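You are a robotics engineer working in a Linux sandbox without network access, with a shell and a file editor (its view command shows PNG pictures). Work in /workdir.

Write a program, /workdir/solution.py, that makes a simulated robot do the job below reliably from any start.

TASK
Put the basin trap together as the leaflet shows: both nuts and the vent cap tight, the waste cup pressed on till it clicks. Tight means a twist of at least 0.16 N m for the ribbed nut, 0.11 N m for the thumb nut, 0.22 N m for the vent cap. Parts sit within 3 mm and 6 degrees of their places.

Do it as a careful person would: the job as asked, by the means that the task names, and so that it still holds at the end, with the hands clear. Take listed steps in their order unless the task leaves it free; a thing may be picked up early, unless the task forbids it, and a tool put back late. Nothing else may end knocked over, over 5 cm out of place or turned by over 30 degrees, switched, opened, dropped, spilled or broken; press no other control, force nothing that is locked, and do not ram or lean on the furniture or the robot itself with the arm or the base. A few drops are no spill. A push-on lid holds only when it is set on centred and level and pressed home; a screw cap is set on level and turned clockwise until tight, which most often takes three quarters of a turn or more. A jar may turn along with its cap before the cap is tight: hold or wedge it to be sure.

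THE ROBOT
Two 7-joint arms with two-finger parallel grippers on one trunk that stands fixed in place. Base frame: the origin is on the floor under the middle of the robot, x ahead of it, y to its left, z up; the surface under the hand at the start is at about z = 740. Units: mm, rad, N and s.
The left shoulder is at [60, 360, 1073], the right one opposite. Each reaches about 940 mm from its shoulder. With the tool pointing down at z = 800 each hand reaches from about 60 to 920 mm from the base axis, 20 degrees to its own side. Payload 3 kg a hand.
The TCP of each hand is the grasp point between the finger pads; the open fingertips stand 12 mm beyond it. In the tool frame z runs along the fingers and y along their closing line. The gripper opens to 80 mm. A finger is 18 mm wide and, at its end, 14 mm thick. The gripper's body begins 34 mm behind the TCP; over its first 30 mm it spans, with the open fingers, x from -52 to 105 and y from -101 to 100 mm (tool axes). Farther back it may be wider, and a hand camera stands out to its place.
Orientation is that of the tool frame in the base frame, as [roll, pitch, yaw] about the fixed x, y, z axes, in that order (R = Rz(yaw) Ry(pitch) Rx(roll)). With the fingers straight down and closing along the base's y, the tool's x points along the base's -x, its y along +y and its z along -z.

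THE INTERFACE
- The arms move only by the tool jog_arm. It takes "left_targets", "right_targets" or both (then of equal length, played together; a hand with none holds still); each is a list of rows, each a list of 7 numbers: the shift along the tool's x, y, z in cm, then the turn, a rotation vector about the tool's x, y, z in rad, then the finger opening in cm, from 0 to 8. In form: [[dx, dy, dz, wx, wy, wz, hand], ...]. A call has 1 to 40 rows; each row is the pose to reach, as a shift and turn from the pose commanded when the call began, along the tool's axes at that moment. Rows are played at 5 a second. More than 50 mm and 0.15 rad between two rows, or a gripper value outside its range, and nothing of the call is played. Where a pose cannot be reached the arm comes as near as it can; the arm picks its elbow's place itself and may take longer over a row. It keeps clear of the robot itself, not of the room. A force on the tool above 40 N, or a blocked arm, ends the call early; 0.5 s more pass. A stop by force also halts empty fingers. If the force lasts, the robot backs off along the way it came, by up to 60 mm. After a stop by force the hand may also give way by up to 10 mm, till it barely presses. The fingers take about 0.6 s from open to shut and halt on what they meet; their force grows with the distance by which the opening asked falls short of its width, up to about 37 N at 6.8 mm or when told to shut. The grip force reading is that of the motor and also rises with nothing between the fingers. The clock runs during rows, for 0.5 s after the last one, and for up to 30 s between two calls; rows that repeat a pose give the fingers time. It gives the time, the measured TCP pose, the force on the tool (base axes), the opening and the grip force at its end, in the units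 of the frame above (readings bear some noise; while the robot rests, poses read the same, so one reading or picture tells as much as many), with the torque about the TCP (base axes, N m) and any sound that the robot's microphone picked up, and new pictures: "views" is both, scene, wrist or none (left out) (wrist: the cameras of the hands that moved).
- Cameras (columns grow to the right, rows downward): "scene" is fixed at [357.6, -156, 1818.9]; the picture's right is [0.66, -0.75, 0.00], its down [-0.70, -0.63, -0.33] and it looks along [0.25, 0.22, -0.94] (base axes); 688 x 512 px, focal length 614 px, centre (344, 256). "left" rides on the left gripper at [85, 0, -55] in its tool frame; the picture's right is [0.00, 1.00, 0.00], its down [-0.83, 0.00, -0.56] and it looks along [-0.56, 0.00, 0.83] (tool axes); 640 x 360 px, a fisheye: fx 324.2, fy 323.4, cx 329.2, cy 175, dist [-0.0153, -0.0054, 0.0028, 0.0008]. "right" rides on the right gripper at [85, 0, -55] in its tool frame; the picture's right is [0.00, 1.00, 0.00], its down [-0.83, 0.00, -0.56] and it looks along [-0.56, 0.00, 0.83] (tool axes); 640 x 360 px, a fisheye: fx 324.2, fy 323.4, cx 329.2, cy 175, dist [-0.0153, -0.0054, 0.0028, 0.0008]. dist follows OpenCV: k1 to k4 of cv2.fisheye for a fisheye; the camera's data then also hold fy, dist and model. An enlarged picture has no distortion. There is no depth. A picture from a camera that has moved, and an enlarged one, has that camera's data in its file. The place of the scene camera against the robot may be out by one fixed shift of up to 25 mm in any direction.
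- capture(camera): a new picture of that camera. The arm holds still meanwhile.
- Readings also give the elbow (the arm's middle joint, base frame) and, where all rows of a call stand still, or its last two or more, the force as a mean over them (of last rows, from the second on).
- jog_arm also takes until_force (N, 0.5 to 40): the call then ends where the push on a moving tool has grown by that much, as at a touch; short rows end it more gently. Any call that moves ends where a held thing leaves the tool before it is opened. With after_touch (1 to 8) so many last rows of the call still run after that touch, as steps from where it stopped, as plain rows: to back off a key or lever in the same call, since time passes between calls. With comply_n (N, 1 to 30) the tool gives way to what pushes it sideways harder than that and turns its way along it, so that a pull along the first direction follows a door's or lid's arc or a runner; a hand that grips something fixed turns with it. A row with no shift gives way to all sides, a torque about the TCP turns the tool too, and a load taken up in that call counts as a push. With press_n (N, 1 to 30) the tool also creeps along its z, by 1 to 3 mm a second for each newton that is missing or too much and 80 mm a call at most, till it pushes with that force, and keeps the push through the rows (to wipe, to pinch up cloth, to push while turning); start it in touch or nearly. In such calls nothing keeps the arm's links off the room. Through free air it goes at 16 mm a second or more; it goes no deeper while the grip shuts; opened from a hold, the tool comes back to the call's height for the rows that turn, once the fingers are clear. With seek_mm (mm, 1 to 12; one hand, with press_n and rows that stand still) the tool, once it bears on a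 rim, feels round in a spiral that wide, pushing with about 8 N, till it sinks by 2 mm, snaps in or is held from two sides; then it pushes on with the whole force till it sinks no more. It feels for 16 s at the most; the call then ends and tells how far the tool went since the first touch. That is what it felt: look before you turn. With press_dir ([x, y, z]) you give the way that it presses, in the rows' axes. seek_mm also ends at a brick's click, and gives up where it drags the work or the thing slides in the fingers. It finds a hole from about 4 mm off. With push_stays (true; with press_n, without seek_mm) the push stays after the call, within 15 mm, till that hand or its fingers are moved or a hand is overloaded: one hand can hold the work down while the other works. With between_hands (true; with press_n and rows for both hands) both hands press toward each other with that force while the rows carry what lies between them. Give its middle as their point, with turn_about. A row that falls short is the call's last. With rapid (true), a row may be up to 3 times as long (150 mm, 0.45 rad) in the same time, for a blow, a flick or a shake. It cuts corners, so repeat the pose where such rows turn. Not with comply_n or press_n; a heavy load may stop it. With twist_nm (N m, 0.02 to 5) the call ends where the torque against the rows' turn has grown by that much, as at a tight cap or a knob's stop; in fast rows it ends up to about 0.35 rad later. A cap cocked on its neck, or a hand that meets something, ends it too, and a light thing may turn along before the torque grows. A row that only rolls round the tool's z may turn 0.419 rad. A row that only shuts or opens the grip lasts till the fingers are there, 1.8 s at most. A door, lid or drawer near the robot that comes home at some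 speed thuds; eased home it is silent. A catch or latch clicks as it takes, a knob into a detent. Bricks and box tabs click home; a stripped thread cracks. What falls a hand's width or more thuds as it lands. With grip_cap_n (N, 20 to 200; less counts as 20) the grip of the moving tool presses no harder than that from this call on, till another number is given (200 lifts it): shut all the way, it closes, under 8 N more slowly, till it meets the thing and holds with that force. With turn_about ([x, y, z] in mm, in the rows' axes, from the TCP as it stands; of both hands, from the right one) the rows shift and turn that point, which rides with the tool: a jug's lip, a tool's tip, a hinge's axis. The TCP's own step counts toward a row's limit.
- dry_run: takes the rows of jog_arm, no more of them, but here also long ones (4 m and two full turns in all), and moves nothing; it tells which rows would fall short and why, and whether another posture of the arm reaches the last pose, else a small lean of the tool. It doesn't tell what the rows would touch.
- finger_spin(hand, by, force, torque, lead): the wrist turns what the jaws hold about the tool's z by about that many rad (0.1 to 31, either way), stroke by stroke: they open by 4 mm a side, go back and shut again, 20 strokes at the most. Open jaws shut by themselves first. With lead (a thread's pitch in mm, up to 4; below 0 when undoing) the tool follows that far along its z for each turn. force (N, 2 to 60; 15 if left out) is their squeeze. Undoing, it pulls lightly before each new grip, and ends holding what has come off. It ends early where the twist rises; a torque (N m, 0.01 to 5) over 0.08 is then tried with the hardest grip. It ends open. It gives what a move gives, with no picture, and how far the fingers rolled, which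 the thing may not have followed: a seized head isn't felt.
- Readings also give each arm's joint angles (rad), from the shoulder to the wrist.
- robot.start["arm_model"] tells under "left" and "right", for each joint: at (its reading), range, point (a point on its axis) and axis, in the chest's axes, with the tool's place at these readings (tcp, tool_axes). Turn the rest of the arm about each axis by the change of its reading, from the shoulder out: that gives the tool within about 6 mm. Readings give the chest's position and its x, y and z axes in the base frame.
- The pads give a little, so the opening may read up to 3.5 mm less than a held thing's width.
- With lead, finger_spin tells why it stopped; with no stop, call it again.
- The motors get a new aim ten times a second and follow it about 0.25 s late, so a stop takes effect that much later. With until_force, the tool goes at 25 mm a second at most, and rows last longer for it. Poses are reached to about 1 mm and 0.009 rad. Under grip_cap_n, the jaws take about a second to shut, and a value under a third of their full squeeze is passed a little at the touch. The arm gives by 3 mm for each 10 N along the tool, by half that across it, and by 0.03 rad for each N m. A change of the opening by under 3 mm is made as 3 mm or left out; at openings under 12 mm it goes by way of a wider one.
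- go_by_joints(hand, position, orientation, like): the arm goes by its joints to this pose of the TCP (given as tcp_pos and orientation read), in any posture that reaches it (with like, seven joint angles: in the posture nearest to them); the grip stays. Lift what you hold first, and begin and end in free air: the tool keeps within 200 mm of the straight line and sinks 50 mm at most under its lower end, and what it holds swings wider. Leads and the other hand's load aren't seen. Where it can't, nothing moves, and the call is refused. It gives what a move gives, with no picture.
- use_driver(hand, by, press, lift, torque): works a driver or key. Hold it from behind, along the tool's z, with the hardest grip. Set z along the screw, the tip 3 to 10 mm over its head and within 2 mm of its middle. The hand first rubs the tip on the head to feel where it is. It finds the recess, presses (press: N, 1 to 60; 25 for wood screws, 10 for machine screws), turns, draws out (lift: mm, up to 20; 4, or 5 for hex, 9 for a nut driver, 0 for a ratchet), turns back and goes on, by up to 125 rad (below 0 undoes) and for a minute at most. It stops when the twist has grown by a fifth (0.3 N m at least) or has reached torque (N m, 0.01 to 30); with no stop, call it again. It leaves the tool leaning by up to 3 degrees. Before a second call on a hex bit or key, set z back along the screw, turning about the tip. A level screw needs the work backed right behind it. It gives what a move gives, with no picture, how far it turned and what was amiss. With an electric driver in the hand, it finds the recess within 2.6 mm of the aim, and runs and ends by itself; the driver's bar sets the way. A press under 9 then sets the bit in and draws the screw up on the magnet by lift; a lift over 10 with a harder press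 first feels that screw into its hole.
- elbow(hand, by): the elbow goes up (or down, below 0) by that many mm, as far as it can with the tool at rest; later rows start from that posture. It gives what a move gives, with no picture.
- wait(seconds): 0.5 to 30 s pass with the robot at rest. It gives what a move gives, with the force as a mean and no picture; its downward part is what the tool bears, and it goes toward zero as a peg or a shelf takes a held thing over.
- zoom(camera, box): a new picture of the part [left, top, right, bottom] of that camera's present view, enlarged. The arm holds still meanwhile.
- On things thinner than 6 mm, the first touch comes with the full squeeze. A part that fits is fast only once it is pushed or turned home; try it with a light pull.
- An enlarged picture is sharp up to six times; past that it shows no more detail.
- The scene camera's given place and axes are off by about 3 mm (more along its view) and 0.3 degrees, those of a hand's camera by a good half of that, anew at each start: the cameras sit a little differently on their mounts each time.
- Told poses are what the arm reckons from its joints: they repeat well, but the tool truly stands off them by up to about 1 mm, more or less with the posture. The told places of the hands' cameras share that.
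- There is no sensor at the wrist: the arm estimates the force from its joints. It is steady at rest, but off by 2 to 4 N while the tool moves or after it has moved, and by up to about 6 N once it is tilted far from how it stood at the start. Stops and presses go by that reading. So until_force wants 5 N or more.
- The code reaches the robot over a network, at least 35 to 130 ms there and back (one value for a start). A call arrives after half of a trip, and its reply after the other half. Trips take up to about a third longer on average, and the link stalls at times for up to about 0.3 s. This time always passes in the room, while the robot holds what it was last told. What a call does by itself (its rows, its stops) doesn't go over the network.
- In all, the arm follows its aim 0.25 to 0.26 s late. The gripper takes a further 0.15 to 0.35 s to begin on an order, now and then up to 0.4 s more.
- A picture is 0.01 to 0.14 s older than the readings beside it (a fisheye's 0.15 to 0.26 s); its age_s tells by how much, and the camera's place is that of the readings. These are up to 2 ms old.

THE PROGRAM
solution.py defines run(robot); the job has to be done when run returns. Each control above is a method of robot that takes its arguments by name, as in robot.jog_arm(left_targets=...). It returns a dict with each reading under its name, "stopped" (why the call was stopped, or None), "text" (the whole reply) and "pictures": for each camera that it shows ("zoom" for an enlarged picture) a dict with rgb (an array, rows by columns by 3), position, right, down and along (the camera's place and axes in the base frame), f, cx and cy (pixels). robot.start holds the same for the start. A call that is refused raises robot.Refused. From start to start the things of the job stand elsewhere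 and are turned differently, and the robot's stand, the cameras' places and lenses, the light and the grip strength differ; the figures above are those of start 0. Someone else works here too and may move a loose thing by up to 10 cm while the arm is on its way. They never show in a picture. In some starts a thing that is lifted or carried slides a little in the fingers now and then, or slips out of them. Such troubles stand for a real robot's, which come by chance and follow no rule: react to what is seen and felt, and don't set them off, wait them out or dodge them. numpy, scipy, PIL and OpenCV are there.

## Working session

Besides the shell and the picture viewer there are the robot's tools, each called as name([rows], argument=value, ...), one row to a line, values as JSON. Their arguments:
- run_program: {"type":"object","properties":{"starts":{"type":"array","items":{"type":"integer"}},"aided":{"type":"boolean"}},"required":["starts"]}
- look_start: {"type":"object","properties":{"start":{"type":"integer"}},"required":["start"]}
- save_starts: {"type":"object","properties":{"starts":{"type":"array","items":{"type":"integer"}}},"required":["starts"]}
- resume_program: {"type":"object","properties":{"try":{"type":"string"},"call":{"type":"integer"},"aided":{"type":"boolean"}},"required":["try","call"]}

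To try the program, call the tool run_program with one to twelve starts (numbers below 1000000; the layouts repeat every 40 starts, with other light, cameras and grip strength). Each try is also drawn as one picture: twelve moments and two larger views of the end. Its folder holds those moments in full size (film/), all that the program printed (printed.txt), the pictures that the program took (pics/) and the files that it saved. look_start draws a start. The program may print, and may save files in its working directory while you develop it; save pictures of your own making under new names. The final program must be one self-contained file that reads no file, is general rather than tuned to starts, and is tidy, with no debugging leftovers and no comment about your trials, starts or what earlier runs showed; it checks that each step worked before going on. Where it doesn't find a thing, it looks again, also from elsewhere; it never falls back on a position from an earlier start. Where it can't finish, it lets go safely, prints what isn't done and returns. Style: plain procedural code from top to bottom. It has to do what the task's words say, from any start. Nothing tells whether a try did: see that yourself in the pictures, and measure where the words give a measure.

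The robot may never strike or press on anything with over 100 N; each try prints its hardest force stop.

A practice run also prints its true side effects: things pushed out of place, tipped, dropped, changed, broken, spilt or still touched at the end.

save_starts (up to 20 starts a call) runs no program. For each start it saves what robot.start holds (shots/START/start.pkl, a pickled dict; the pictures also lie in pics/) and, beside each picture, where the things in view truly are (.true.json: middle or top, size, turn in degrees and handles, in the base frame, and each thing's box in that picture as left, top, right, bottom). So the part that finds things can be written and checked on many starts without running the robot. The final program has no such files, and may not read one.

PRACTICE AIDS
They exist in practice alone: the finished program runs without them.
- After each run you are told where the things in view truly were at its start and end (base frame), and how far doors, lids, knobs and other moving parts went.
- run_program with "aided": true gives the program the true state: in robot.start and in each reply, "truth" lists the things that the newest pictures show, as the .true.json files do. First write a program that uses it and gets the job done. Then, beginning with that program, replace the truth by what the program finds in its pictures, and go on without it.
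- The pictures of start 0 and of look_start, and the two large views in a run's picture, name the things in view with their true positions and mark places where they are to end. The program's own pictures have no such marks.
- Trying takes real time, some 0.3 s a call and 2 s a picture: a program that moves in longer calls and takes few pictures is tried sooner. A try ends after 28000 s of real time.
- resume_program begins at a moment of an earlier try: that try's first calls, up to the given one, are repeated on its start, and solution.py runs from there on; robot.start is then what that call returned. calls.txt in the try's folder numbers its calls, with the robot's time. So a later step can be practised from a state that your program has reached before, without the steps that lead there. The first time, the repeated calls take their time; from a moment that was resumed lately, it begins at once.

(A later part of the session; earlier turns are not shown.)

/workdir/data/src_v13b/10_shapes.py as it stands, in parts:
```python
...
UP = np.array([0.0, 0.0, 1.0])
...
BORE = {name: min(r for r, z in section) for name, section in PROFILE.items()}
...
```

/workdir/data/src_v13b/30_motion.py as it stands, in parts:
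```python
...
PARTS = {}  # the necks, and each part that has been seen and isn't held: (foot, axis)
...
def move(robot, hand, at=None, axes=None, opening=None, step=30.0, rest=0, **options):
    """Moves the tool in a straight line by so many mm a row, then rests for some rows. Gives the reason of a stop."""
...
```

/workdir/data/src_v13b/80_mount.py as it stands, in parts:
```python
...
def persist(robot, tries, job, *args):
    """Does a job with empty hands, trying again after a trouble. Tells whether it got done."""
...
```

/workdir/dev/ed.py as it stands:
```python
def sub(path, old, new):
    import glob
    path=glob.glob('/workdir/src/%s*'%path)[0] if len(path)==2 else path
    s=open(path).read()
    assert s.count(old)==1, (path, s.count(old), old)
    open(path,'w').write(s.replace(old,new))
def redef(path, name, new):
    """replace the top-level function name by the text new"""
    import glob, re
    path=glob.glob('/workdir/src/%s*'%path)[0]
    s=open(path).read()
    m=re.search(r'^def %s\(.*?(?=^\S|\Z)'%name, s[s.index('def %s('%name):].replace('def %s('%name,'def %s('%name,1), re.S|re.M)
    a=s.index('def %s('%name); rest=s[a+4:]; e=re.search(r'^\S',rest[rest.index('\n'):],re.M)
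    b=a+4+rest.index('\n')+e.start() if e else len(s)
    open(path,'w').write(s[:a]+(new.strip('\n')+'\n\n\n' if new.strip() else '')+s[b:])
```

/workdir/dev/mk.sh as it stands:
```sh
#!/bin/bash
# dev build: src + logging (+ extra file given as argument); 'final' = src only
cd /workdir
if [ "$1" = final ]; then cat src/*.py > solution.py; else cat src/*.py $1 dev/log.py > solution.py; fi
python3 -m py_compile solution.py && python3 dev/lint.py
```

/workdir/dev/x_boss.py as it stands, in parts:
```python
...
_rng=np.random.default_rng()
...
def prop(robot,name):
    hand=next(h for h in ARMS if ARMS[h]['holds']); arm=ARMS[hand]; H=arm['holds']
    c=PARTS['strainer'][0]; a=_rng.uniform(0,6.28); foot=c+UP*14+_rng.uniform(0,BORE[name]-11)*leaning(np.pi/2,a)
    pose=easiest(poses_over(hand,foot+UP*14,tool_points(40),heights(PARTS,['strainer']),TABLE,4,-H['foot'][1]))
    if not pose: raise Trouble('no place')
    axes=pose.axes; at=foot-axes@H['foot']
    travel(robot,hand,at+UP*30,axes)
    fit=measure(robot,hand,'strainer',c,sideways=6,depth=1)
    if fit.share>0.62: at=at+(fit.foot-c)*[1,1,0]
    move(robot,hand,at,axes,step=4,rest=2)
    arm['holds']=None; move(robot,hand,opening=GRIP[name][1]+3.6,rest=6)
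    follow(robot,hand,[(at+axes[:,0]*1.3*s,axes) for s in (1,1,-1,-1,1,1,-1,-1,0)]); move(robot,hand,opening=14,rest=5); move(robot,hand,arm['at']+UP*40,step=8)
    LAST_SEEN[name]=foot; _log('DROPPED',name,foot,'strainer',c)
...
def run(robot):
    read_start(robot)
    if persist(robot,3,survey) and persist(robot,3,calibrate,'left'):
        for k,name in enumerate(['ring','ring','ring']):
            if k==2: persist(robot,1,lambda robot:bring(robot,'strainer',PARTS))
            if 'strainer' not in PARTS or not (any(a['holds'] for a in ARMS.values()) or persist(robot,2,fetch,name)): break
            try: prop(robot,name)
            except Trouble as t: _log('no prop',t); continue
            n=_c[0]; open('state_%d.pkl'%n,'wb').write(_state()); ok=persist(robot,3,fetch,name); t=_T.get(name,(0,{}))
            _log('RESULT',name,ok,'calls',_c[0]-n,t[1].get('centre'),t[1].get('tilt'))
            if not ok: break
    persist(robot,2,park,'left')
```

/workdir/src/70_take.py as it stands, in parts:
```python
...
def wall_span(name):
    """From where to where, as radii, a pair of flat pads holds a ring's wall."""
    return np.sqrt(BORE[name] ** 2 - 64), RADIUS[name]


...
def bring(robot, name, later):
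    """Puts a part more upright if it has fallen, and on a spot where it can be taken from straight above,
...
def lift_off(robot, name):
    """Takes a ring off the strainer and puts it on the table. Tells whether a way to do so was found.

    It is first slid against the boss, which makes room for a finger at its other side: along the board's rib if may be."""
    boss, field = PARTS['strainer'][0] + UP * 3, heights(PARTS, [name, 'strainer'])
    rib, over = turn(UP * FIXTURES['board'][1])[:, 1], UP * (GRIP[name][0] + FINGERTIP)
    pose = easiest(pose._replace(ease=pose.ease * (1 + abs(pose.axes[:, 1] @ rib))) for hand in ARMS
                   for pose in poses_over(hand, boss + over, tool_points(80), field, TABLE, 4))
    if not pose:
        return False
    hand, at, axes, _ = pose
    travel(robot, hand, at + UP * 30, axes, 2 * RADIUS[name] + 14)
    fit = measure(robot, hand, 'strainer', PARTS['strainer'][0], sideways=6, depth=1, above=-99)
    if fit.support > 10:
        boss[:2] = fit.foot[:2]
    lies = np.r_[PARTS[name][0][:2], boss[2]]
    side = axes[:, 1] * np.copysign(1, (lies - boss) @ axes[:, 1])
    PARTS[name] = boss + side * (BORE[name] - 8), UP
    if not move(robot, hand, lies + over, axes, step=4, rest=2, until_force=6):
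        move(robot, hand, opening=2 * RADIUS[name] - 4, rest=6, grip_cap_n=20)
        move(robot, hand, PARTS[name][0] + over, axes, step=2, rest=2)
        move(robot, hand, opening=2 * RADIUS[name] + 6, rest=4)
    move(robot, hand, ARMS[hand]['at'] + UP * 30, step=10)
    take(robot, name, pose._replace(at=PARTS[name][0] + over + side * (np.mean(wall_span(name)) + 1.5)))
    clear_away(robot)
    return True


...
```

run_program(starts=[750,751,755,756,758,765], aided=true)

```text
start 750: the program ran to its end; ended at 269 s after 110 calls; force stops 0; side effects: none; picture: runs/097_start750/film.png
truly, at the start (base frame, mm): inlet pipe middle [535.0, 407.0, 782.0], turned -157.0 degrees; blue washer middle [744.0, 263.0, 761.0], turned -64.0 degrees; red ring middle [638.0, 478.0, 759.0], turned -64.0 degrees; valve seat middle [574.0, 136.0, 752.0], turned -150.0 degrees; valve float middle [492.0, -265.0, 756.0], turned 38.0 degrees; black gasket middle [709.0, 333.0, 760.0], turned -64.0 degrees; strainer middle [672.0, 409.0, 762.0], turned -64.0 degrees; drain cover middle [573.0, -332.0, 751.0], turned -146.0 degrees; ribbed nut middle [930.0, 444.0, 753.0], turned -125.0 degrees; vent cap middle [496.0, -316.0, 761.0], turned 91.0 degrees; waste cup middle [840.0, 315.0, 774.0], turned 17.0 degrees; thumb nut middle [614.0, -171.0, 746.0], turned -2.0 degrees; ribbed board middle [692.0, 369.0, 748.0], turned -64.0 degrees
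truly, at the end (base frame, mm): inlet pipe middle [535.0, 407.0, 782.0], turned -157.0 degrees; blue washer middle [744.0, 263.0, 761.0], turned -64.0 degrees; red ring middle [650.0, 337.0, 750.0], turned -69.0 degrees; valve seat middle [574.0, 136.0, 752.0], turned -150.0 degrees; valve float middle [492.0, -265.0, 756.0], turned 38.0 degrees; black gasket middle [709.0, 333.0, 760.0], turned -64.0 degrees; strainer middle [649.0, 344.0, 750.0], turned -58.0 degrees; drain cover middle [573.0, -332.0, 751.0], turned -146.0 degrees; ribbed nut middle [930.0, 444.0, 753.0], turned -125.0 degrees; vent cap middle [496.0, -316.0, 761.0], turned 91.0 degrees; waste cup middle [840.0, 315.0, 774.0], turned 17.0 degrees; thumb nut middle [614.0, -171.0, 746.0], turned -2.0 degrees
Trouble: the red ring is not where it should be.
Trouble: the red ring is not where it should be.
Trouble: the strainer slipped out of the fingers.

start 751: the program ran to its end; ended at 474 s after 193 calls; force stops 0; side effects: none; picture: runs/097_start751/film.png
truly, at the start (base frame, mm): inlet pipe middle [486.0, 464.0, 782.0], turned 79.0 degrees; blue washer middle [773.0, 303.0, 761.0], turned -107.0 degrees; red ring middle [844.0, 532.0, 759.0], turned -107.0 degrees; valve seat middle [583.0, -234.0, 752.0], turned -89.0 degrees; valve float middle [578.0, -27.0, 756.0], turned -114.0 degrees; black gasket middle [796.0, 378.0, 760.0], turned -107.0 degrees; strainer middle [821.0, 459.0, 762.0], turned -107.0 degrees; drain cover middle [481.0, -194.0, 751.0], turned -165.0 degrees; ribbed nut middle [760.0, 134.0, 753.0], turned -123.0 degrees; vent cap middle [716.0, -152.0, 761.0], turned -118.0 degrees; waste cup middle [442.0, 371.0, 774.0], turned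 171.0 degrees; thumb nut middle [634.0, -161.0, 746.0], turned 174.0 degrees; leaflet middle [961.0, 10.0, 873.0], turned -75.0 degrees
truly, at the end (base frame, mm): inlet pipe middle [486.0, 464.0, 782.0], turned 79.0 degrees; blue washer middle [773.0, 303.0, 761.0], turned -107.0 degrees; red ring middle [480.0, 80.0, 742.0], turned -175.0 degrees; valve seat middle [583.0, -234.0, 752.0], turned -89.0 degrees; valve float middle [578.0, -27.0, 756.0], turned -114.0 degrees; black gasket middle [796.0, 378.0, 760.0], turned -107.0 degrees; strainer middle [481.0, 196.0, 745.0], turned -145.0 degrees; drain cover middle [481.0, -194.0, 751.0], turned -165.0 degrees; ribbed nut middle [760.0, 134.0, 753.0], turned -123.0 degrees; vent cap middle [716.0, -152.0, 761.0], turned -118.0 degrees; waste cup middle [442.0, 371.0, 774.0], turned 171.0 degrees; thumb nut middle [634.0, -161.0, 746.0], turned 174.0 degrees
Trouble: the red ring slipped out of the fingers.

start 755: the program ran to its end; ended at 481 s after 198 calls; force stops 0; side effects: none; picture: runs/097_start755/film.png
truly, at the start (base frame, mm): inlet pipe middle [548.0, -17.0, 782.0], turned -92.0 degrees; blue washer middle [772.0, 239.0, 761.0], turned -96.0 degrees; red ring middle [797.0, 477.0, 759.0], turned -96.0 degrees; valve seat middle [796.0, -201.0, 752.0], turned -57.0 degrees; valve float middle [638.0, -118.0, 756.0], turned -11.0 degrees; black gasket middle [780.0, 316.0, 760.0], turned -96.0 degrees; strainer middle [789.0, 401.0, 762.0], turned -96.0 degrees; drain cover middle [550.0, -89.0, 751.0], turned -84.0 degrees; ribbed nut middle [576.0, 383.0, 753.0], turned 95.0 degrees; vent cap middle [797.0, -79.0, 761.0], turned 87.0 degrees; waste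 cup middle [552.0, 298.0, 774.0], turned -11.0 degrees; thumb nut middle [583.0, -181.0, 746.0], turned 60.0 degrees; ribbed board middle [784.0, 356.0, 748.0], turned -96.0 degrees
truly, at the end (base frame, mm): inlet pipe middle [548.0, -17.0, 782.0], turned -92.0 degrees; blue washer middle [772.0, 239.0, 761.0], turned -96.0 degrees; red ring middle [540.0, 81.0, 742.0], turned 124.0 degrees; valve seat middle [796.0, -201.0, 752.0], turned -57.0 degrees; valve float middle [638.0, -118.0, 756.0], turned -11.0 degrees; black gasket middle [780.0, 316.0, 760.0], turned -96.0 degrees; strainer middle [599.0, 195.0, 745.0], turned -97.0 degrees; drain cover middle [550.0, -89.0, 751.0], turned -84.0 degrees; ribbed nut middle [576.0, 383.0, 753.0], turned 95.0 degrees; vent cap middle [797.0, -79.0, 761.0], turned 87.0 degrees; waste cup middle [552.0, 298.0, 774.0], turned -11.0 degrees; thumb nut middle [583.0, -181.0, 746.0], turned 60.0 degrees; ribbed board middle [784.0, 356.0, 748.0], turned -96.0 degrees
Trouble: the red ring is not where it should be.
Trouble: the red ring slipped out of the fingers.

start 756: the program ran to its end; ended at 223 s after 97 calls; force stops 0; side effects: none; picture: runs/097_start756/film.png
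truly, at the start (base frame, mm): inlet pipe middle [376.0, -100.0, 782.0], turned -2.0 degrees; blue washer middle [604.0, 24.0, 761.0], turned -103.0 degrees; red ring middle [656.0, 258.0, 759.0], turned -103.0 degrees; valve seat middle [588.0, -205.0, 752.0], turned -106.0 degrees; valve float middle [595.0, -303.0, 756.0], turned -59.0 degrees; black gasket middle [621.0, 100.0, 760.0], turned -103.0 degrees; strainer middle [639.0, 183.0, 762.0], turned -103.0 degrees; drain cover middle [315.0, -481.0, 751.0], turned -179.0 degrees; ribbed nut middle [374.0, 102.0, 753.0], turned -22.0 degrees; vent cap middle [359.0, -209.0, 761.0], turned -108.0 degrees; waste cup middle [345.0, 257.0, 774.0], turned 150.0 degrees; thumb nut middle [347.0, -343.0, 746.0], turned -3.0 degrees; leaflet middle [810.0, -296.0, 873.0], turned -82.0 degrees; ribbed board middle [630.0, 139.0, 748.0], turned -103.0 degrees
truly, at the end (base frame, mm): inlet pipe middle [376.0, -100.0, 782.0], turned -2.0 degrees; blue washer middle [604.0, 24.0, 761.0], turned -102.0 degrees; red ring middle [513.0, 76.0, 742.0], turned -152.0 degrees; valve seat middle [588.0, -205.0, 752.0], turned -106.0 degrees; valve float middle [595.0, -303.0, 756.0], turned -59.0 degrees; black gasket middle [621.0, 100.0, 760.0], turned -102.0 degrees; strainer middle [343.0, -5.0, 745.0], turned -141.0 degrees; drain cover middle [315.0, -481.0, 751.0], turned -179.0 degrees; ribbed nut middle [374.0, 102.0, 753.0], turned -22.0 degrees; vent cap middle [359.0, -209.0, 761.0], turned -108.0 degrees; waste cup middle [345.0, 257.0, 774.0], turned 150.0 degrees; thumb nut middle [347.0, -343.0, 746.0], turned -3.0 degrees
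Trouble: the strainer slipped out of the fingers.

start 758: the program ran to its end; ended at 262 s after 104 calls; force stops 0; side effects: none; picture: runs/097_start758/film.png
truly, at the start (base frame, mm): inlet pipe middle [474.0, 242.0, 782.0], turned 17.0 degrees; blue washer middle [689.0, 108.0, 761.0], turned -78.0 degrees; red ring middle [639.0, 343.0, 759.0], turned -78.0 degrees; valve seat middle [558.0, -195.0, 752.0], turned -123.0 degrees; valve float middle [397.0, -329.0, 756.0], turned 159.0 degrees; black gasket middle [673.0, 184.0, 760.0], turned -78.0 degrees; strainer middle [655.0, 267.0, 762.0], turned -78.0 degrees; drain cover middle [579.0, -410.0, 751.0], turned 89.0 degrees; ribbed nut middle [361.0, -4.0, 753.0], turned 61.0 degrees; vent cap middle [449.0, -231.0, 761.0], turned 179.0 degrees; waste cup middle [396.0, 314.0, 774.0], turned 27.0 degrees; thumb nut middle [617.0, 12.0, 746.0], turned -24.0 degrees; leaflet middle [774.0, -176.0, 873.0], turned -97.0 degrees; ribbed board middle [664.0, 223.0, 748.0], turned -78.0 degrees
truly, at the end (base frame, mm): inlet pipe middle [474.0, 242.0, 782.0], turned 17.0 degrees; blue washer middle [689.0, 108.0, 761.0], turned -78.0 degrees; red ring middle [684.0, 288.0, 754.0], turned -84.0 degrees; valve seat middle [558.0, -195.0, 752.0], turned -123.0 degrees; valve float middle [397.0, -329.0, 756.0], turned 159.0 degrees; black gasket middle [673.0, 184.0, 760.0], turned -78.0 degrees; strainer middle [687.0, 282.0, 754.0], turned -86.0 degrees; drain cover middle [579.0, -410.0, 751.0], turned 89.0 degrees; ribbed nut middle [361.0, -4.0, 753.0], turned 61.0 degrees; vent cap middle [449.0, -231.0, 761.0], turned 179.0 degrees; waste cup middle [396.0, 314.0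, 774.0], turned 27.0 degrees; thumb nut middle [617.0, 12.0, 746.0], turned -24.0 degrees
Trouble: the red ring is not where it should be.
Trouble: the red ring is not where it should be.
Trouble: the red ring is not where it should be.

start 765: the program ran to its end; ended at 510 s after 208 calls; force stops 0; side effects: none; picture: runs/097_start765/film.png
truly, at the start (base frame, mm): inlet pipe middle [428.0, 331.0, 782.0], turned -29.0 degrees; blue washer middle [646.0, 294.0, 761.0], turned -103.0 degrees; red ring middle [700.0, 528.0, 759.0], turned -103.0 degrees; valve seat middle [523.0, -215.0, 752.0], turned -81.0 degrees; valve float middle [699.0, 91.0, 756.0], turned -38.0 degrees; black gasket middle [664.0, 370.0, 760.0], turned -103.0 degrees; strainer middle [683.0, 453.0, 762.0], turned -103.0 degrees; drain cover middle [539.0, -64.0, 751.0], turned 60.0 degrees; ribbed nut middle [515.0, 282.0, 753.0], turned -27.0 degrees; vent cap middle [484.0, 126.0, 761.0], turned 84.0 degrees; waste cup middle [641.0, 650.0, 774.0], turned 142.0 degrees; thumb nut middle [617.0, -255.0, 746.0], turned -89.0 degrees; leaflet middle [853.0, -5.0, 873.0], turned -84.0 degrees; ribbed board middle [673.0, 409.0, 748.0], turned -103.0 degrees
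truly, at the end (base frame, mm): inlet pipe middle [428.0, 331.0, 782.0], turned -29.0 degrees; blue washer middle [646.0, 294.0, 761.0], turned -103.0 degrees; red ring middle [421.0, 49.0, 742.0], turned 109.0 degrees; valve seat middle [523.0, -215.0, 752.0], turned -81.0 degrees; valve float middle [699.0, 91.0, 756.0], turned -38.0 degrees; black gasket middle [664.0, 370.0, 760.0], turned -103.0 degrees; strainer middle [415.0, 197.0, 745.0], turned -136.0 degrees; drain cover middle [539.0, -64.0, 751.0], turned 60.0 degrees; ribbed nut middle [515.0, 282.0, 753.0], turned -27.0 degrees; vent cap middle [484.0, 126.0, 761.0], turned 84.0 degrees; waste cup middle [641.0, 650.0, 774.0], turned 142.0 degrees; thumb nut middle [617.0, -255.0, 746.0], turned -89.0 degrees; leaflet middle [853.0, -5.0, 873.0], turned -84.0 degrees
Trouble: the red ring is not where it should be.
Trouble: the red ring is not where it should be.
```

```bash
cd /workdir; for s in 750 751 755 756 758 765; do echo "== $s"; grep -E "DROPPED|RESULT|== lift_off|TROUBLE|FIT.*(lift_off|aim_at)|take<lift|== bring|-> lift_off" runs/097_start$s/log.txt | cut -c1-200 | sed 's/array//g' | head -24; done | head -150
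```

```text
== 750
[32 t92]   FIT 4 aim_at ring [638.42 478.6  756.29] d(tool) [ 1.9 -1.8  0.7] tilt [ 0.1 -0. ] up 0 share 0.98 sup 81 col 0.96  true [638.0, 478.0, 759.0] tilt 0
[46 t117] DROPPED ring [675.51 408.78 771.  ] strainer [675. 410. 757.]
[56 t138] == lift_off ring (([672.32, 407.65, 757.  ]), ([0., 0., 1.])) (([675., 410., 757.]), ([0., 0., 1.]))
[58 t147]   FIT 15 lift_off strainer [672.46 409.57 756.23] d(tool) [ 2.6 -0.2  0.8] tilt [0.2 0. ] up 0 share 0.89 sup 61 col 0.42  true [672.0, 409.0, 762.0] tilt 0
[65 t161]   FIT 16 aim_at ring [673.77 399.13 759.09] d(tool) [-0.3  0.   0.9] tilt [-0.1 -0.1] up 0 share 0.97 sup 77 col 0.95  true [673.0, 399.0, 762.0] tilt 0
[66 t163] take<lift_off  l [674.7 378.  786.1] w 15.0 F [-2.6 -1.  -0.8]  
[67 t164] take<lift_off  l [674.9 377.4 780.1] w 15.0 F [-2.3 -0.8  0.4] {'until_force': 5} ['TOUCH']
[68 t166] take<lift_off  l [674.9 377.4 780.1] w 15.0 F [-2.1 -0.8  0.5]  
[69 t167] take<lift_off  l [674.6 377.6 806.5] w 15.0 F [-1.5 -1.7 -1.2]  
[78 t188] == lift_off ring (([673.73, 399.42, 757.  ]), ([0., 0., 1.])) (([675., 410., 757.]), ([0., 0., 1.]))
[80 t198]   FIT 25 lift_off strainer [673.1  402.61 755.97] d(tool) [ 2.6 -7.2  1. ] tilt [ 0.  -0.1] up 0 share 0.90 sup 64 col 0.44  true [672.0, 402.0, 762.0] tilt 0
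[87 t212]   FIT 26 aim_at ring [674.14 392.44 759.23] d(tool) [-0.1  0.3  0.8] tilt [ 0.  -0.1] up 0 share 0.93 sup 67 col 0.94  true [673.0, 392.0, 762.0] tilt 0
[88 t214] take<lift_off  l [675.1 370.9 786.8] w 15.0 F [-1.2 -0.1  0.1]  
[89 t216] take<lift_off  l [675.3 370.6 780.4] w 15.0 F [-1.5 -0.1  0.6] {'until_force': 5} ['TOUCH']
[90 t217] take<lift_off  l [675.4 370.6 780.4] w 15.0 F [-1.8 -0.2  0.8]  
[91 t218] take<lift_off  l [675.4 370.5 806.7] w 15.0 F [-1.3 -0.9 -1.5]  
[101 t240] == bring ring
[101 t240] == bring strainer
[103 t255]   FIT 35 aim_at strainer [673.   397.57 755.93] d(tool) [ -6.5 -10.8   1.1] tilt [-0.3 -0.1] up 0 share 0.81 sup 48 col 0.43  true [672.0, 397.0, 762.0] tilt 0
[108 t263] !! TROUBLE in bring the strainer slipped out of the fingers
[108 t263] RESULT ring False calls 62 [650.0, 337.0, 750.0] 10
== 751
[34 t99]   FIT 4 aim_at ring [844.23 532.58 756.75] d(tool) [-2.4 -1.3  0.3] tilt [-0.4 -0.3] up 0 share 0.99 sup 70 col 0.93  true [844.0, 532.0, 759.0] tilt 0
[48 t124] DROPPED ring [819.61 459.26 771.  ] strainer [819. 458. 757.]
[57 t145] == lift_off ring (([822.2 , 461.26, 757.  ]), ([0., 0., 1.])) (([819., 458., 757.]), ([0., 0., 1.]))
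[59 t155]   FIT 15 lift_off strainer [821.29 459.14 756.35] d(tool) [-1.1  2.3  0.7] tilt [-0.1 -0. ] up 0 share 0.94 sup 71 col 0.45  true [821.0, 459.0, 762.0] tilt 0
[66 t169]   FIT 16 aim_at ring [827.76 468.4  758.8 ] d(tool) [0.5 0.7 1.2] tilt [0.4 0.1] up 0 share 0.88 sup 56 col 0.87  true [828.0, 468.0, 762.0] tilt 0
[67 t171] take<lift_off  l [840.3 486.7 786.7] w 15.1 F [-1.8 -0.6 -0.7]  
[68 t173] take<lift_off  l [840.6 486.4 771.1] w 15.1 F [ 0.1  1.3 -0.1] {'until_force': 5} ['TOUCH']
[69 t174] take<lift_off  l [840.1 485.8 772.3] w 15.1 F [ 0.2 -0.1 -0.4]  
[70 t177] take<lift_off  l [839.8 486.3 772.5] w 5.4 F [ 0.5 -0.1 -2.3]  
[71 t178] take<lift_off  l [840.  486.7 797.4] w 5.4 F [-0.4  2.  -0.9]  
[77 t194]   -> lift_off True
[81 t208]   FIT 17 aim_at ring [480.49  80.3  741.77] d(tool) [ 0.4 -1.7 -1.8] tilt [-0.  -0.2] up 0 share 0.99 sup 73 col 0.96  true [480.0, 81.0, 742.0] tilt 0
[88 t219] RESULT ring True calls 40 [480.0, 82.0, 798.0] 0
[94 t232] == bring strainer
[99 t255]   FIT 19 aim_at strainer [822.38 461.69 756.3 ] d(tool) [-1.1  4.9  0.9] tilt [-11.4   0. ] up 0 share 0.87 sup 54 col 0.73  true [822.0, 461.0, 762.0] tilt 0
[112 t287]   FIT 20 aim_at ring [480.93  79.88 741.9 ] d(tool) [ 0.4 -0.5 -1.9] tilt [0.1 0.2] up 0 share 0.99 sup 73 col 0.96  true [480.0, 81.0, 742.0] tilt 0
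[132 t342]   FIT 29 aim_at ring [494.6   82.46 741.43] d(tool) [ 0.1 -0.  -1.4] tilt [-0.   0.1] up 0 share 0.98 sup 70 col 0.95  true [494.0, 83.0, 742.0] tilt 0
[146 t366] DROPPED ring [481.27 199.6  754.  ] strainer [480.9  199.52 740.  ]
[156 t394] == lift_off ring (([480.82, 199.27, 740.12]), ([ 0., -0.,  1.])) (([480.9 , 199.52, 740.  ]), ([0., 0., 1.]))
[158 t403]   FIT 40 lift_off strainer [481.9  199.33 740.11] d(tool) [-1.   0.2 -0.1] tilt [-0.1  0. ] up 0 share 0.91 sup 66 col 0.52  true [482.0, 199.0, 745.0] tilt 0
[165 t416]   FIT 41 aim_at ring [479.85 188.41 742.61] d(tool) [-1.8 -0.4  0.4] tilt [ 0.  -0.1] up 0 share 0.90 sup 56 col 0.88  true [479.0, 189.0, 745.0] tilt 0
[166 t418] take<lift_off  l [472.1 168.2 769.1] w 15.1 F [-1.8 -0.6  0.9]  
[167 t420] take<lift_off  l [472.6 167.8 754.8] w 15.1 F [-1.   2.1  0.5] {'until_force': 5} ['TOUCH']
[168 t421] take<lift_off  l [471.7 168.4 755.6] w 15.1 F [-1.6  0.3 -2.2]  
== 755
[34 t96]   FIT 4 aim_at ring [797.31 476.85 756.87] d(tool) [1.4 2.5 0.1] tilt [-0.3  0.1] up 0 share 0.96 sup 77 col 0.94  true [797.0, 477.0, 759.0] tilt 0
[48 t123] DROPPED ring [792.46 400.59 771.  ] strainer [791. 401. 757.]
[57 t146] == lift_off ring (([791.44, 399.38, 757.  ]), ([0., 0., 1.])) (([791., 401., 757.]), ([0., 0., 1.]))
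[59 t156]   FIT 15 lift_off strainer [789.11 400.34 756.43] d(tool) [ 1.3 -1.5  0.6] tilt [ 0.  -0.1] up 0 share 0.80 sup 46 col 0.43  true [789.0, 401.0, 762.0] tilt 0
[66 t171]   FIT 16 aim_at ring [793.83 408.4  759.73] d(tool) [-0.  -1.2  0.3] tilt [0.  0.4] up 0 share 0.90 sup 60 col 0.87  true [794.0, 409.0, 762.0] tilt 0
[67 t173] take<lift_off  l [804.5 427.  786.9] w 15.1 F [-0.7 -1.1  0. ]  
[68 t174] take<lift_off  l [804.5 426.8 780.9] w 15.1 F [ 0.3 -1.7  3. ] {'until_force': 5} ['TOUCH']
[69 t176] take<lift_off  l [804.5 426.7 780.9] w 15.1 F [ 0.  -1.7  2.8]  
[70 t177] take<lift_off  l [804.6 427.8 806.9] w 15.1 F [-0.4 -0.8 -0.7]  
[79 t200] == lift_off ring (([794.32, 408.35, 757.  ]), ([0., 0., 1.])) (([791., 401., 757.]), ([0., 0., 1.]))
[81 t210]   FIT 25 lift_off strainer [789.24 400.27 756.22] d(tool) [ 1.2 -1.5  0.8] tilt [0.  0.3] up 0 share 0.80 sup 45 col 0.48  true [789.0, 401.0, 762.0] tilt 0
[88 t224]   FIT 26 aim_at ring [793.78 408.61 759.73] d(tool) [ 0.3 -1.1  0.3] tilt [-0.1  0. ] up 0 share 0.89 sup 58 col 0.84  true [794.0, 409.0, 762.0] tilt 0
[89 t226] take<lift_off  l [804.1 427.7 786.6] w 15.1 F [-0.2 -1.6  0.2]  
[90 t228] take<lift_off  l [804.1 427.8 773. ] w 15.1 F [ 1.4 -1.6  1. ] {'until_force': 5} ['TOUCH']
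[91 t229] take<lift_off  l [804.1 426.8 773.9] w 15.1 F [ 1.  -0.5 -0.3]  
[92 t231] take<lift_off  l [805.2 427.1 774.2] w 5.4 F [-0.6 -1.2  0.1]  
[93 t233] take<lift_off  l [805.3 426.8 799.5] w 5.4 F [ 1.  -0.1 -1.6]  
[94 t236] !! TROUBLE in clear_away the red ring slipped out of the fingers
[107 t275]   FIT 35 aim_at ring [577.84 156.14 739.67] d(tool) [-0.5  0.9  0.3] tilt [0.  0.1] up 0 share 0.99 sup 72 col 0.96  true [578.0, 156.0, 742.0] tilt 0
[114 t285] RESULT ring True calls 66 [577.0, 156.0, 798.0] 2
[120 t297] == bring strainer
[124 t315]   FIT 37 aim_at strainer [789.1  400.1  757.14] d(tool) [ 0.8 -1.9 -0.1] tilt [ 0.  -0.1] up 0 share 0.88 sup 59 col 0.68  true [789.0, 400.0, 762.0] tilt 0
[137 t347]   FIT 38 aim_at ring [539.58 109.45 739.65] d(tool) [0.7 0.7 0.3] tilt [-0.   0.1] up 0 share 0.99 sup 76 col 0.95  true [540.0, 110.0, 742.0] tilt 0
[151 t373] DROPPED ring [595.51 197.65 754.  ] strainer [600.15 200.23 740.  ]
== 756
[34 t90]   FIT 4 aim_at ring [656.78 258.12 756.34] d(tool) [-2.  -0.5  0.7] tilt [ 0.1 -0.2] up 0 share 0.99 sup 70 col 0.96  true [656.0, 258.0, 759.0] tilt 0
[48 t114] DROPPED ring [640.3  186.81 771.  ] strainer [639. 186. 757.]
[58 t138] == lift_off ring (([640.89, 183.64, 757.  ]), ([0., 0., 1.])) (([639., 186., 757.]), ([0., 0., 1.]))
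[60 t146]   FIT 15 lift_off strainer [639.84 183.19 756.66] d(tool) [-2.4 -1.7  0.4] tilt [-0.2 -0.2] up 0 share 0.86 sup 56 col 0.42  true [639.0, 183.0, 762.0] tilt 0
[67 t160]   FIT 16 aim_at ring [647.4  191.87 759.47] d(tool) [-0.5  1.   0.5] tilt [-0.1  0.3] up 0 share 0.90 sup 53 col 0.88  true [646.0, 192.0, 762.0] tilt 0
[68 t161] take<lift_off  l [660.4 209.2 787.2] w 15.6 F [-0.2 -0.2  0.2]  ['head pan, tilt: [-0.094, 0.939]']
[69 t163] take<lift_off  l [660.4 208.8 771.9] w 15.6 F [-0.5  1.5  0.7] {'until_force': 5} ['head pan, tilt: [-0.094, 0.939]', 'TOUCH']
[70 t164] take<lift_off  l [660.5 208.8 772.6] w 15.6 F [-0.4  1.   0.5]  ['head pan, tilt: [-0.094, 0.939]']
[71 t166] take<lift_off  l [660.7 209.3 773.3] w 5.6 F [-0.4  0.5  0. ]  ['head pan, tilt: [-0.094, 0.939]']
[72 t168] take<lift_off  l [661.2 209.3 798. ] w 5.6 F [-0.3  0.   0.9]  ['head pan, tilt: [-0.094, 0.939]']
[78 t181]   -> lift_off True
[80 t183]   FIT 17 aim_at ring [452.37  21.51 739.52] d(tool) [0.7 3.  0.5] tilt [-0.3 -0.2] up 0 share 0.99 sup 73 col 0.96  true [452.0, 21.0, 742.0] tilt 0
[87 t192] RESULT ring True calls 39 [453.0, 22.0, 798.0] 0
[88 t195] == bring strainer
[90 t206]   FIT 19 aim_at strainer [642.97 185.66 756.85] d(tool) [-2.2  3.3  0.1] tilt [0.2 0. ] up 0 share 0.89 sup 58 col 0.69  true [642.0, 186.0, 762.0] tilt 0
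[95 t216] !! TROUBLE in bring the strainer slipped out of the fingers
== 758
[33 t91]   FIT 4 aim_at ring [639.63 342.94 756.64] d(tool) [ 0.9 -1.   0.4] tilt [-0.1  0.1] up 0 share 0.98 sup 79 col 0.96  true [639.0, 343.0, 759.0] tilt 0
[47 t117] DROPPED ring [651.42 270.79 771.  ] strainer [657. 269. 757.]
[56 t141] == lift_off ring (([648.89, 269.87, 757.07]), ([ 0., -0.,  1.])) (([657., 269., 757.]), ([0., 0., 1.]))
[58 t152]   FIT 15 lift_off strainer [655.53 267.75 756.68] d(tool) [ 1.3 -1.4  0.3] tilt [-0.1  0.3] up 0 share 0.94 sup 58 col 0.52  true [655.0, 267.0, 762.0] tilt 0
[65 t166]   FIT 16 aim_at ring [657.01 278.49 759.52] d(tool) [0.  0.3 0.5] tilt [ 0.  -0.1] up 0 share 0.93 sup 68 col 0.84  true [657.0, 278.0, 762.0] tilt 0
[66 t168] take<lift_off  l [660.1 300.3 786.4] w 15.1 F [1.9 0.3 1. ]  
[67 t169] take<lift_off  l [660.1 300.1 780.1] w 15.1 F [ 1.4 -0.6  0.8] {'until_force': 5} ['TOUCH']
[68 t171] take<lift_off  l [660.2 300.2 780.3] w 15.1 F [ 1.1 -0.4  0.7]  
[69 t172] take<lift_off  l [658.7 299.9 806.2] w 15.1 F [1.5 0.6 0. ]  
[78 t194] == lift_off ring (([656.98, 278.78, 757.  ]), ([0., 0., 1.])) (([657., 269., 757.]), ([0., 0., 1.]))
[80 t204]   FIT 25 lift_off strainer [660.8  274.08 756.54] d(tool) [-3.1  5.5  0.4] tilt [-0.1 -0.2] up 0 share 0.87 sup 49 col 0.48  true [661.0, 273.0, 762.0] tilt 0
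[87 t218]   FIT 26 aim_at ring [673.06 288.96 761.99] d(tool) [-10.1   5.9  -2. ] tilt [0.  0.1] up 0 share 0.37 sup -48 col 0.35  true [684.0, 288.0, 755.0] tilt 19
[98 t249]   FIT 37 aim_at ring [682.84 287.75 751.17] d(tool) [-0.  -0.1  0.5] tilt [-0.1 -0.2] up 19 share 0.95 sup 64 col 0.90  true [684.0, 288.0, 755.0] tilt 19
[102 t255] RESULT ring False calls 55 [684.0, 288.0, 754.0] 19
== 765
[30 t92]   FIT 4 aim_at ring [700.4  528.94 756.49] d(tool) [-0.  -1.2  0.5] tilt [-0.2  0.1] up 0 share 0.97 sup 77 col 0.95  true [700.0, 528.0, 759.0] tilt 0
[44 t118] DROPPED ring [684.61 451.26 771.  ] strainer [684. 455. 757.]
[53 t139] == lift_off ring (([685.03, 450.19, 757.1 ]), ([-0., -0.,  1.])) (([684., 455., 757.]), ([0., 0., 1.]))
[55 t149]   FIT 15 lift_off strainer [683.46 453.81 756.58] d(tool) [ 0.7 -1.1  0.4] tilt [0. 0.] up 0 share 0.80 sup 45 col 0.46  true [683.0, 453.0, 762.0] tilt 0
[62 t162]   FIT 16 aim_at ring [684.22 444.37 759.61] d(tool) [0.8 1.1 0.4] tilt [0.  0.3] up 0 share 0.91 sup 64 col 0.88  true [684.0, 444.0, 762.0] tilt 0
[63 t164] take<lift_off  l [687.4 422.6 786.8] w 15.0 F [ 2.5  0.2 -1.8]  
[64 t166] take<lift_off  l [687.8 423.  772.9] w 15.0 F [ 1.3 -0.1 -2.1] {'until_force': 5} ['TOUCH']
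[65 t167] take<lift_off  l [686.9 422.8 774. ] w 15.0 F [ 3.  -1.5 -1.5]  
[66 t169] take<lift_off  l [687.1 422.8 774. ] w 5.6 F [ 1.4 -2.1 -1.4]  
[67 t170] take<lift_off  l [687.3 423.  799.1] w 5.6 F [ 1.1  0.2 -1.1]  
[73 t185]   -> lift_off True
[77 t198]   FIT 17 aim_at ring [428.59  58.37 743.26] d(tool) [-8.4 -8.1 -3.2] tilt [ 0.  -0.1] up 0 share 0.02 sup -105 col 0.00  true [407.0, -28.0, 742.0] tilt 0
[92 t252]   FIT 26 aim_at ring [407.15 -28.87 739.28] d(tool) [-0.1  0.1  0.8] tilt [-0.2 -0.3] up 0 share 0.99 sup 79 col 0.96  true [407.0, -28.0, 742.0] tilt 0
[99 t262] RESULT ring True calls 55 [407.0, -28.0, 797.0] 0
[100 t263] == bring strainer
[102 t276]   FIT 28 aim_at strainer [683.18 454.4  756.7 ] d(tool) [ 0.3 -1.   0.3] tilt [0. 0.] up 0 share 0.89 sup 59 col 0.69  true [683.0, 454.0, 762.0] tilt 0
[123 t331]   FIT 37 aim_at ring [408.34 -28.18 739.06] d(tool) [-0.2  0.4  0.9] tilt [-0.1  0.3] up 0 share 0.98 sup 67 col 0.96  true [408.0, -28.0, 742.0] tilt 0
[137 t357] DROPPED ring [424.51 194.83 754.  ] strainer [420.16 200.97 740.  ]
[146 t378] == lift_off ring (([424.66, 194.97, 740.  ]), ([0., 0., 1.])) (([420.16, 200.97, 740.  ]), ([0., 0., 1.]))
[148 t387]   FIT 48 lift_off strainer [420.6  200.51 739.46] d(tool) [-0.4 -0.5  0.5] tilt [ 0.5 -0.3] up 0 share 0.77 sup 40 col 0.54  true [420.0, 201.0, 745.0] tilt 0
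[156 t402]   FIT 49 aim_at ring [421.81 190.62 742.31] d(tool) [-1.2  0.7  0.7] tilt [0.1 0.3] up 0 share 0.93 sup 64 col 0.93  true [421.0, 191.0, 745.0] tilt 0
[157 t404] take<lift_off  l [420.6 169.6 769.6] w 15.0 F [ 3.2 -0.5 -0.2]  
[158 t405] take<lift_off  l [421.9 168.9 763.7] w 15.0 F [ 0.  -1.1  0.2] {'until_force': 5} ['TOUCH']
[159 t407] take<lift_off  l [420.7 169.5 763.8] w 15.0 F [1.1 0.7 0.4]  
```

```bash
cd /workdir; python3 - <<'E'
import sys; sys.path.insert(0,'dev')
from ed import *
sub('70','''        move(robot, hand, PARTS[name][0] + over, axes, step=2, rest=2)
''','''        for place in (lies, PARTS[name][0]):
            move(robot, hand, place + over + UP * 2.5, axes, step=2, rest=2)
''')
sub('70','side * (BORE[name] - 8), UP','side * (BORE[name] - 7.3), UP')
sub('70','(np.mean(wall_span(name)) + 1.5)','(np.mean(wall_span(name)) + 2.2)')
E
python3 - <<'E'
s=open('/workdir/dev/x_boss.py').read()
s=s.replace("if k==2: persist(robot,1,lambda robot:bring(robot,'strainer',PARTS))","if k==3: persist(robot,1,lambda robot:bring(robot,'strainer',PARTS))")
s=s.replace("    if fit.share>0.62: at=","    if fit.share>0.62: PARTS['strainer']=np.r_[fit.foot[:2]+_rng.uniform(-2,2,2),c[2]],UP; at=")
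open('/workdir/dev/x_boss.py','w').write(s)
E
grep -n "no prop" runs/097*/log.txt | head -3; dev/mk.sh dev/x_boss.py
```

```text
runs/097_start751/log.txt:65:[88 t219] no prop no place
runs/097_start755/log.txt:96:[114 t285] no prop no place
runs/097_start756/log.txt:97:[88 t195] no prop the red ring slipped out of the fingers
unused: []
longest line 160
```

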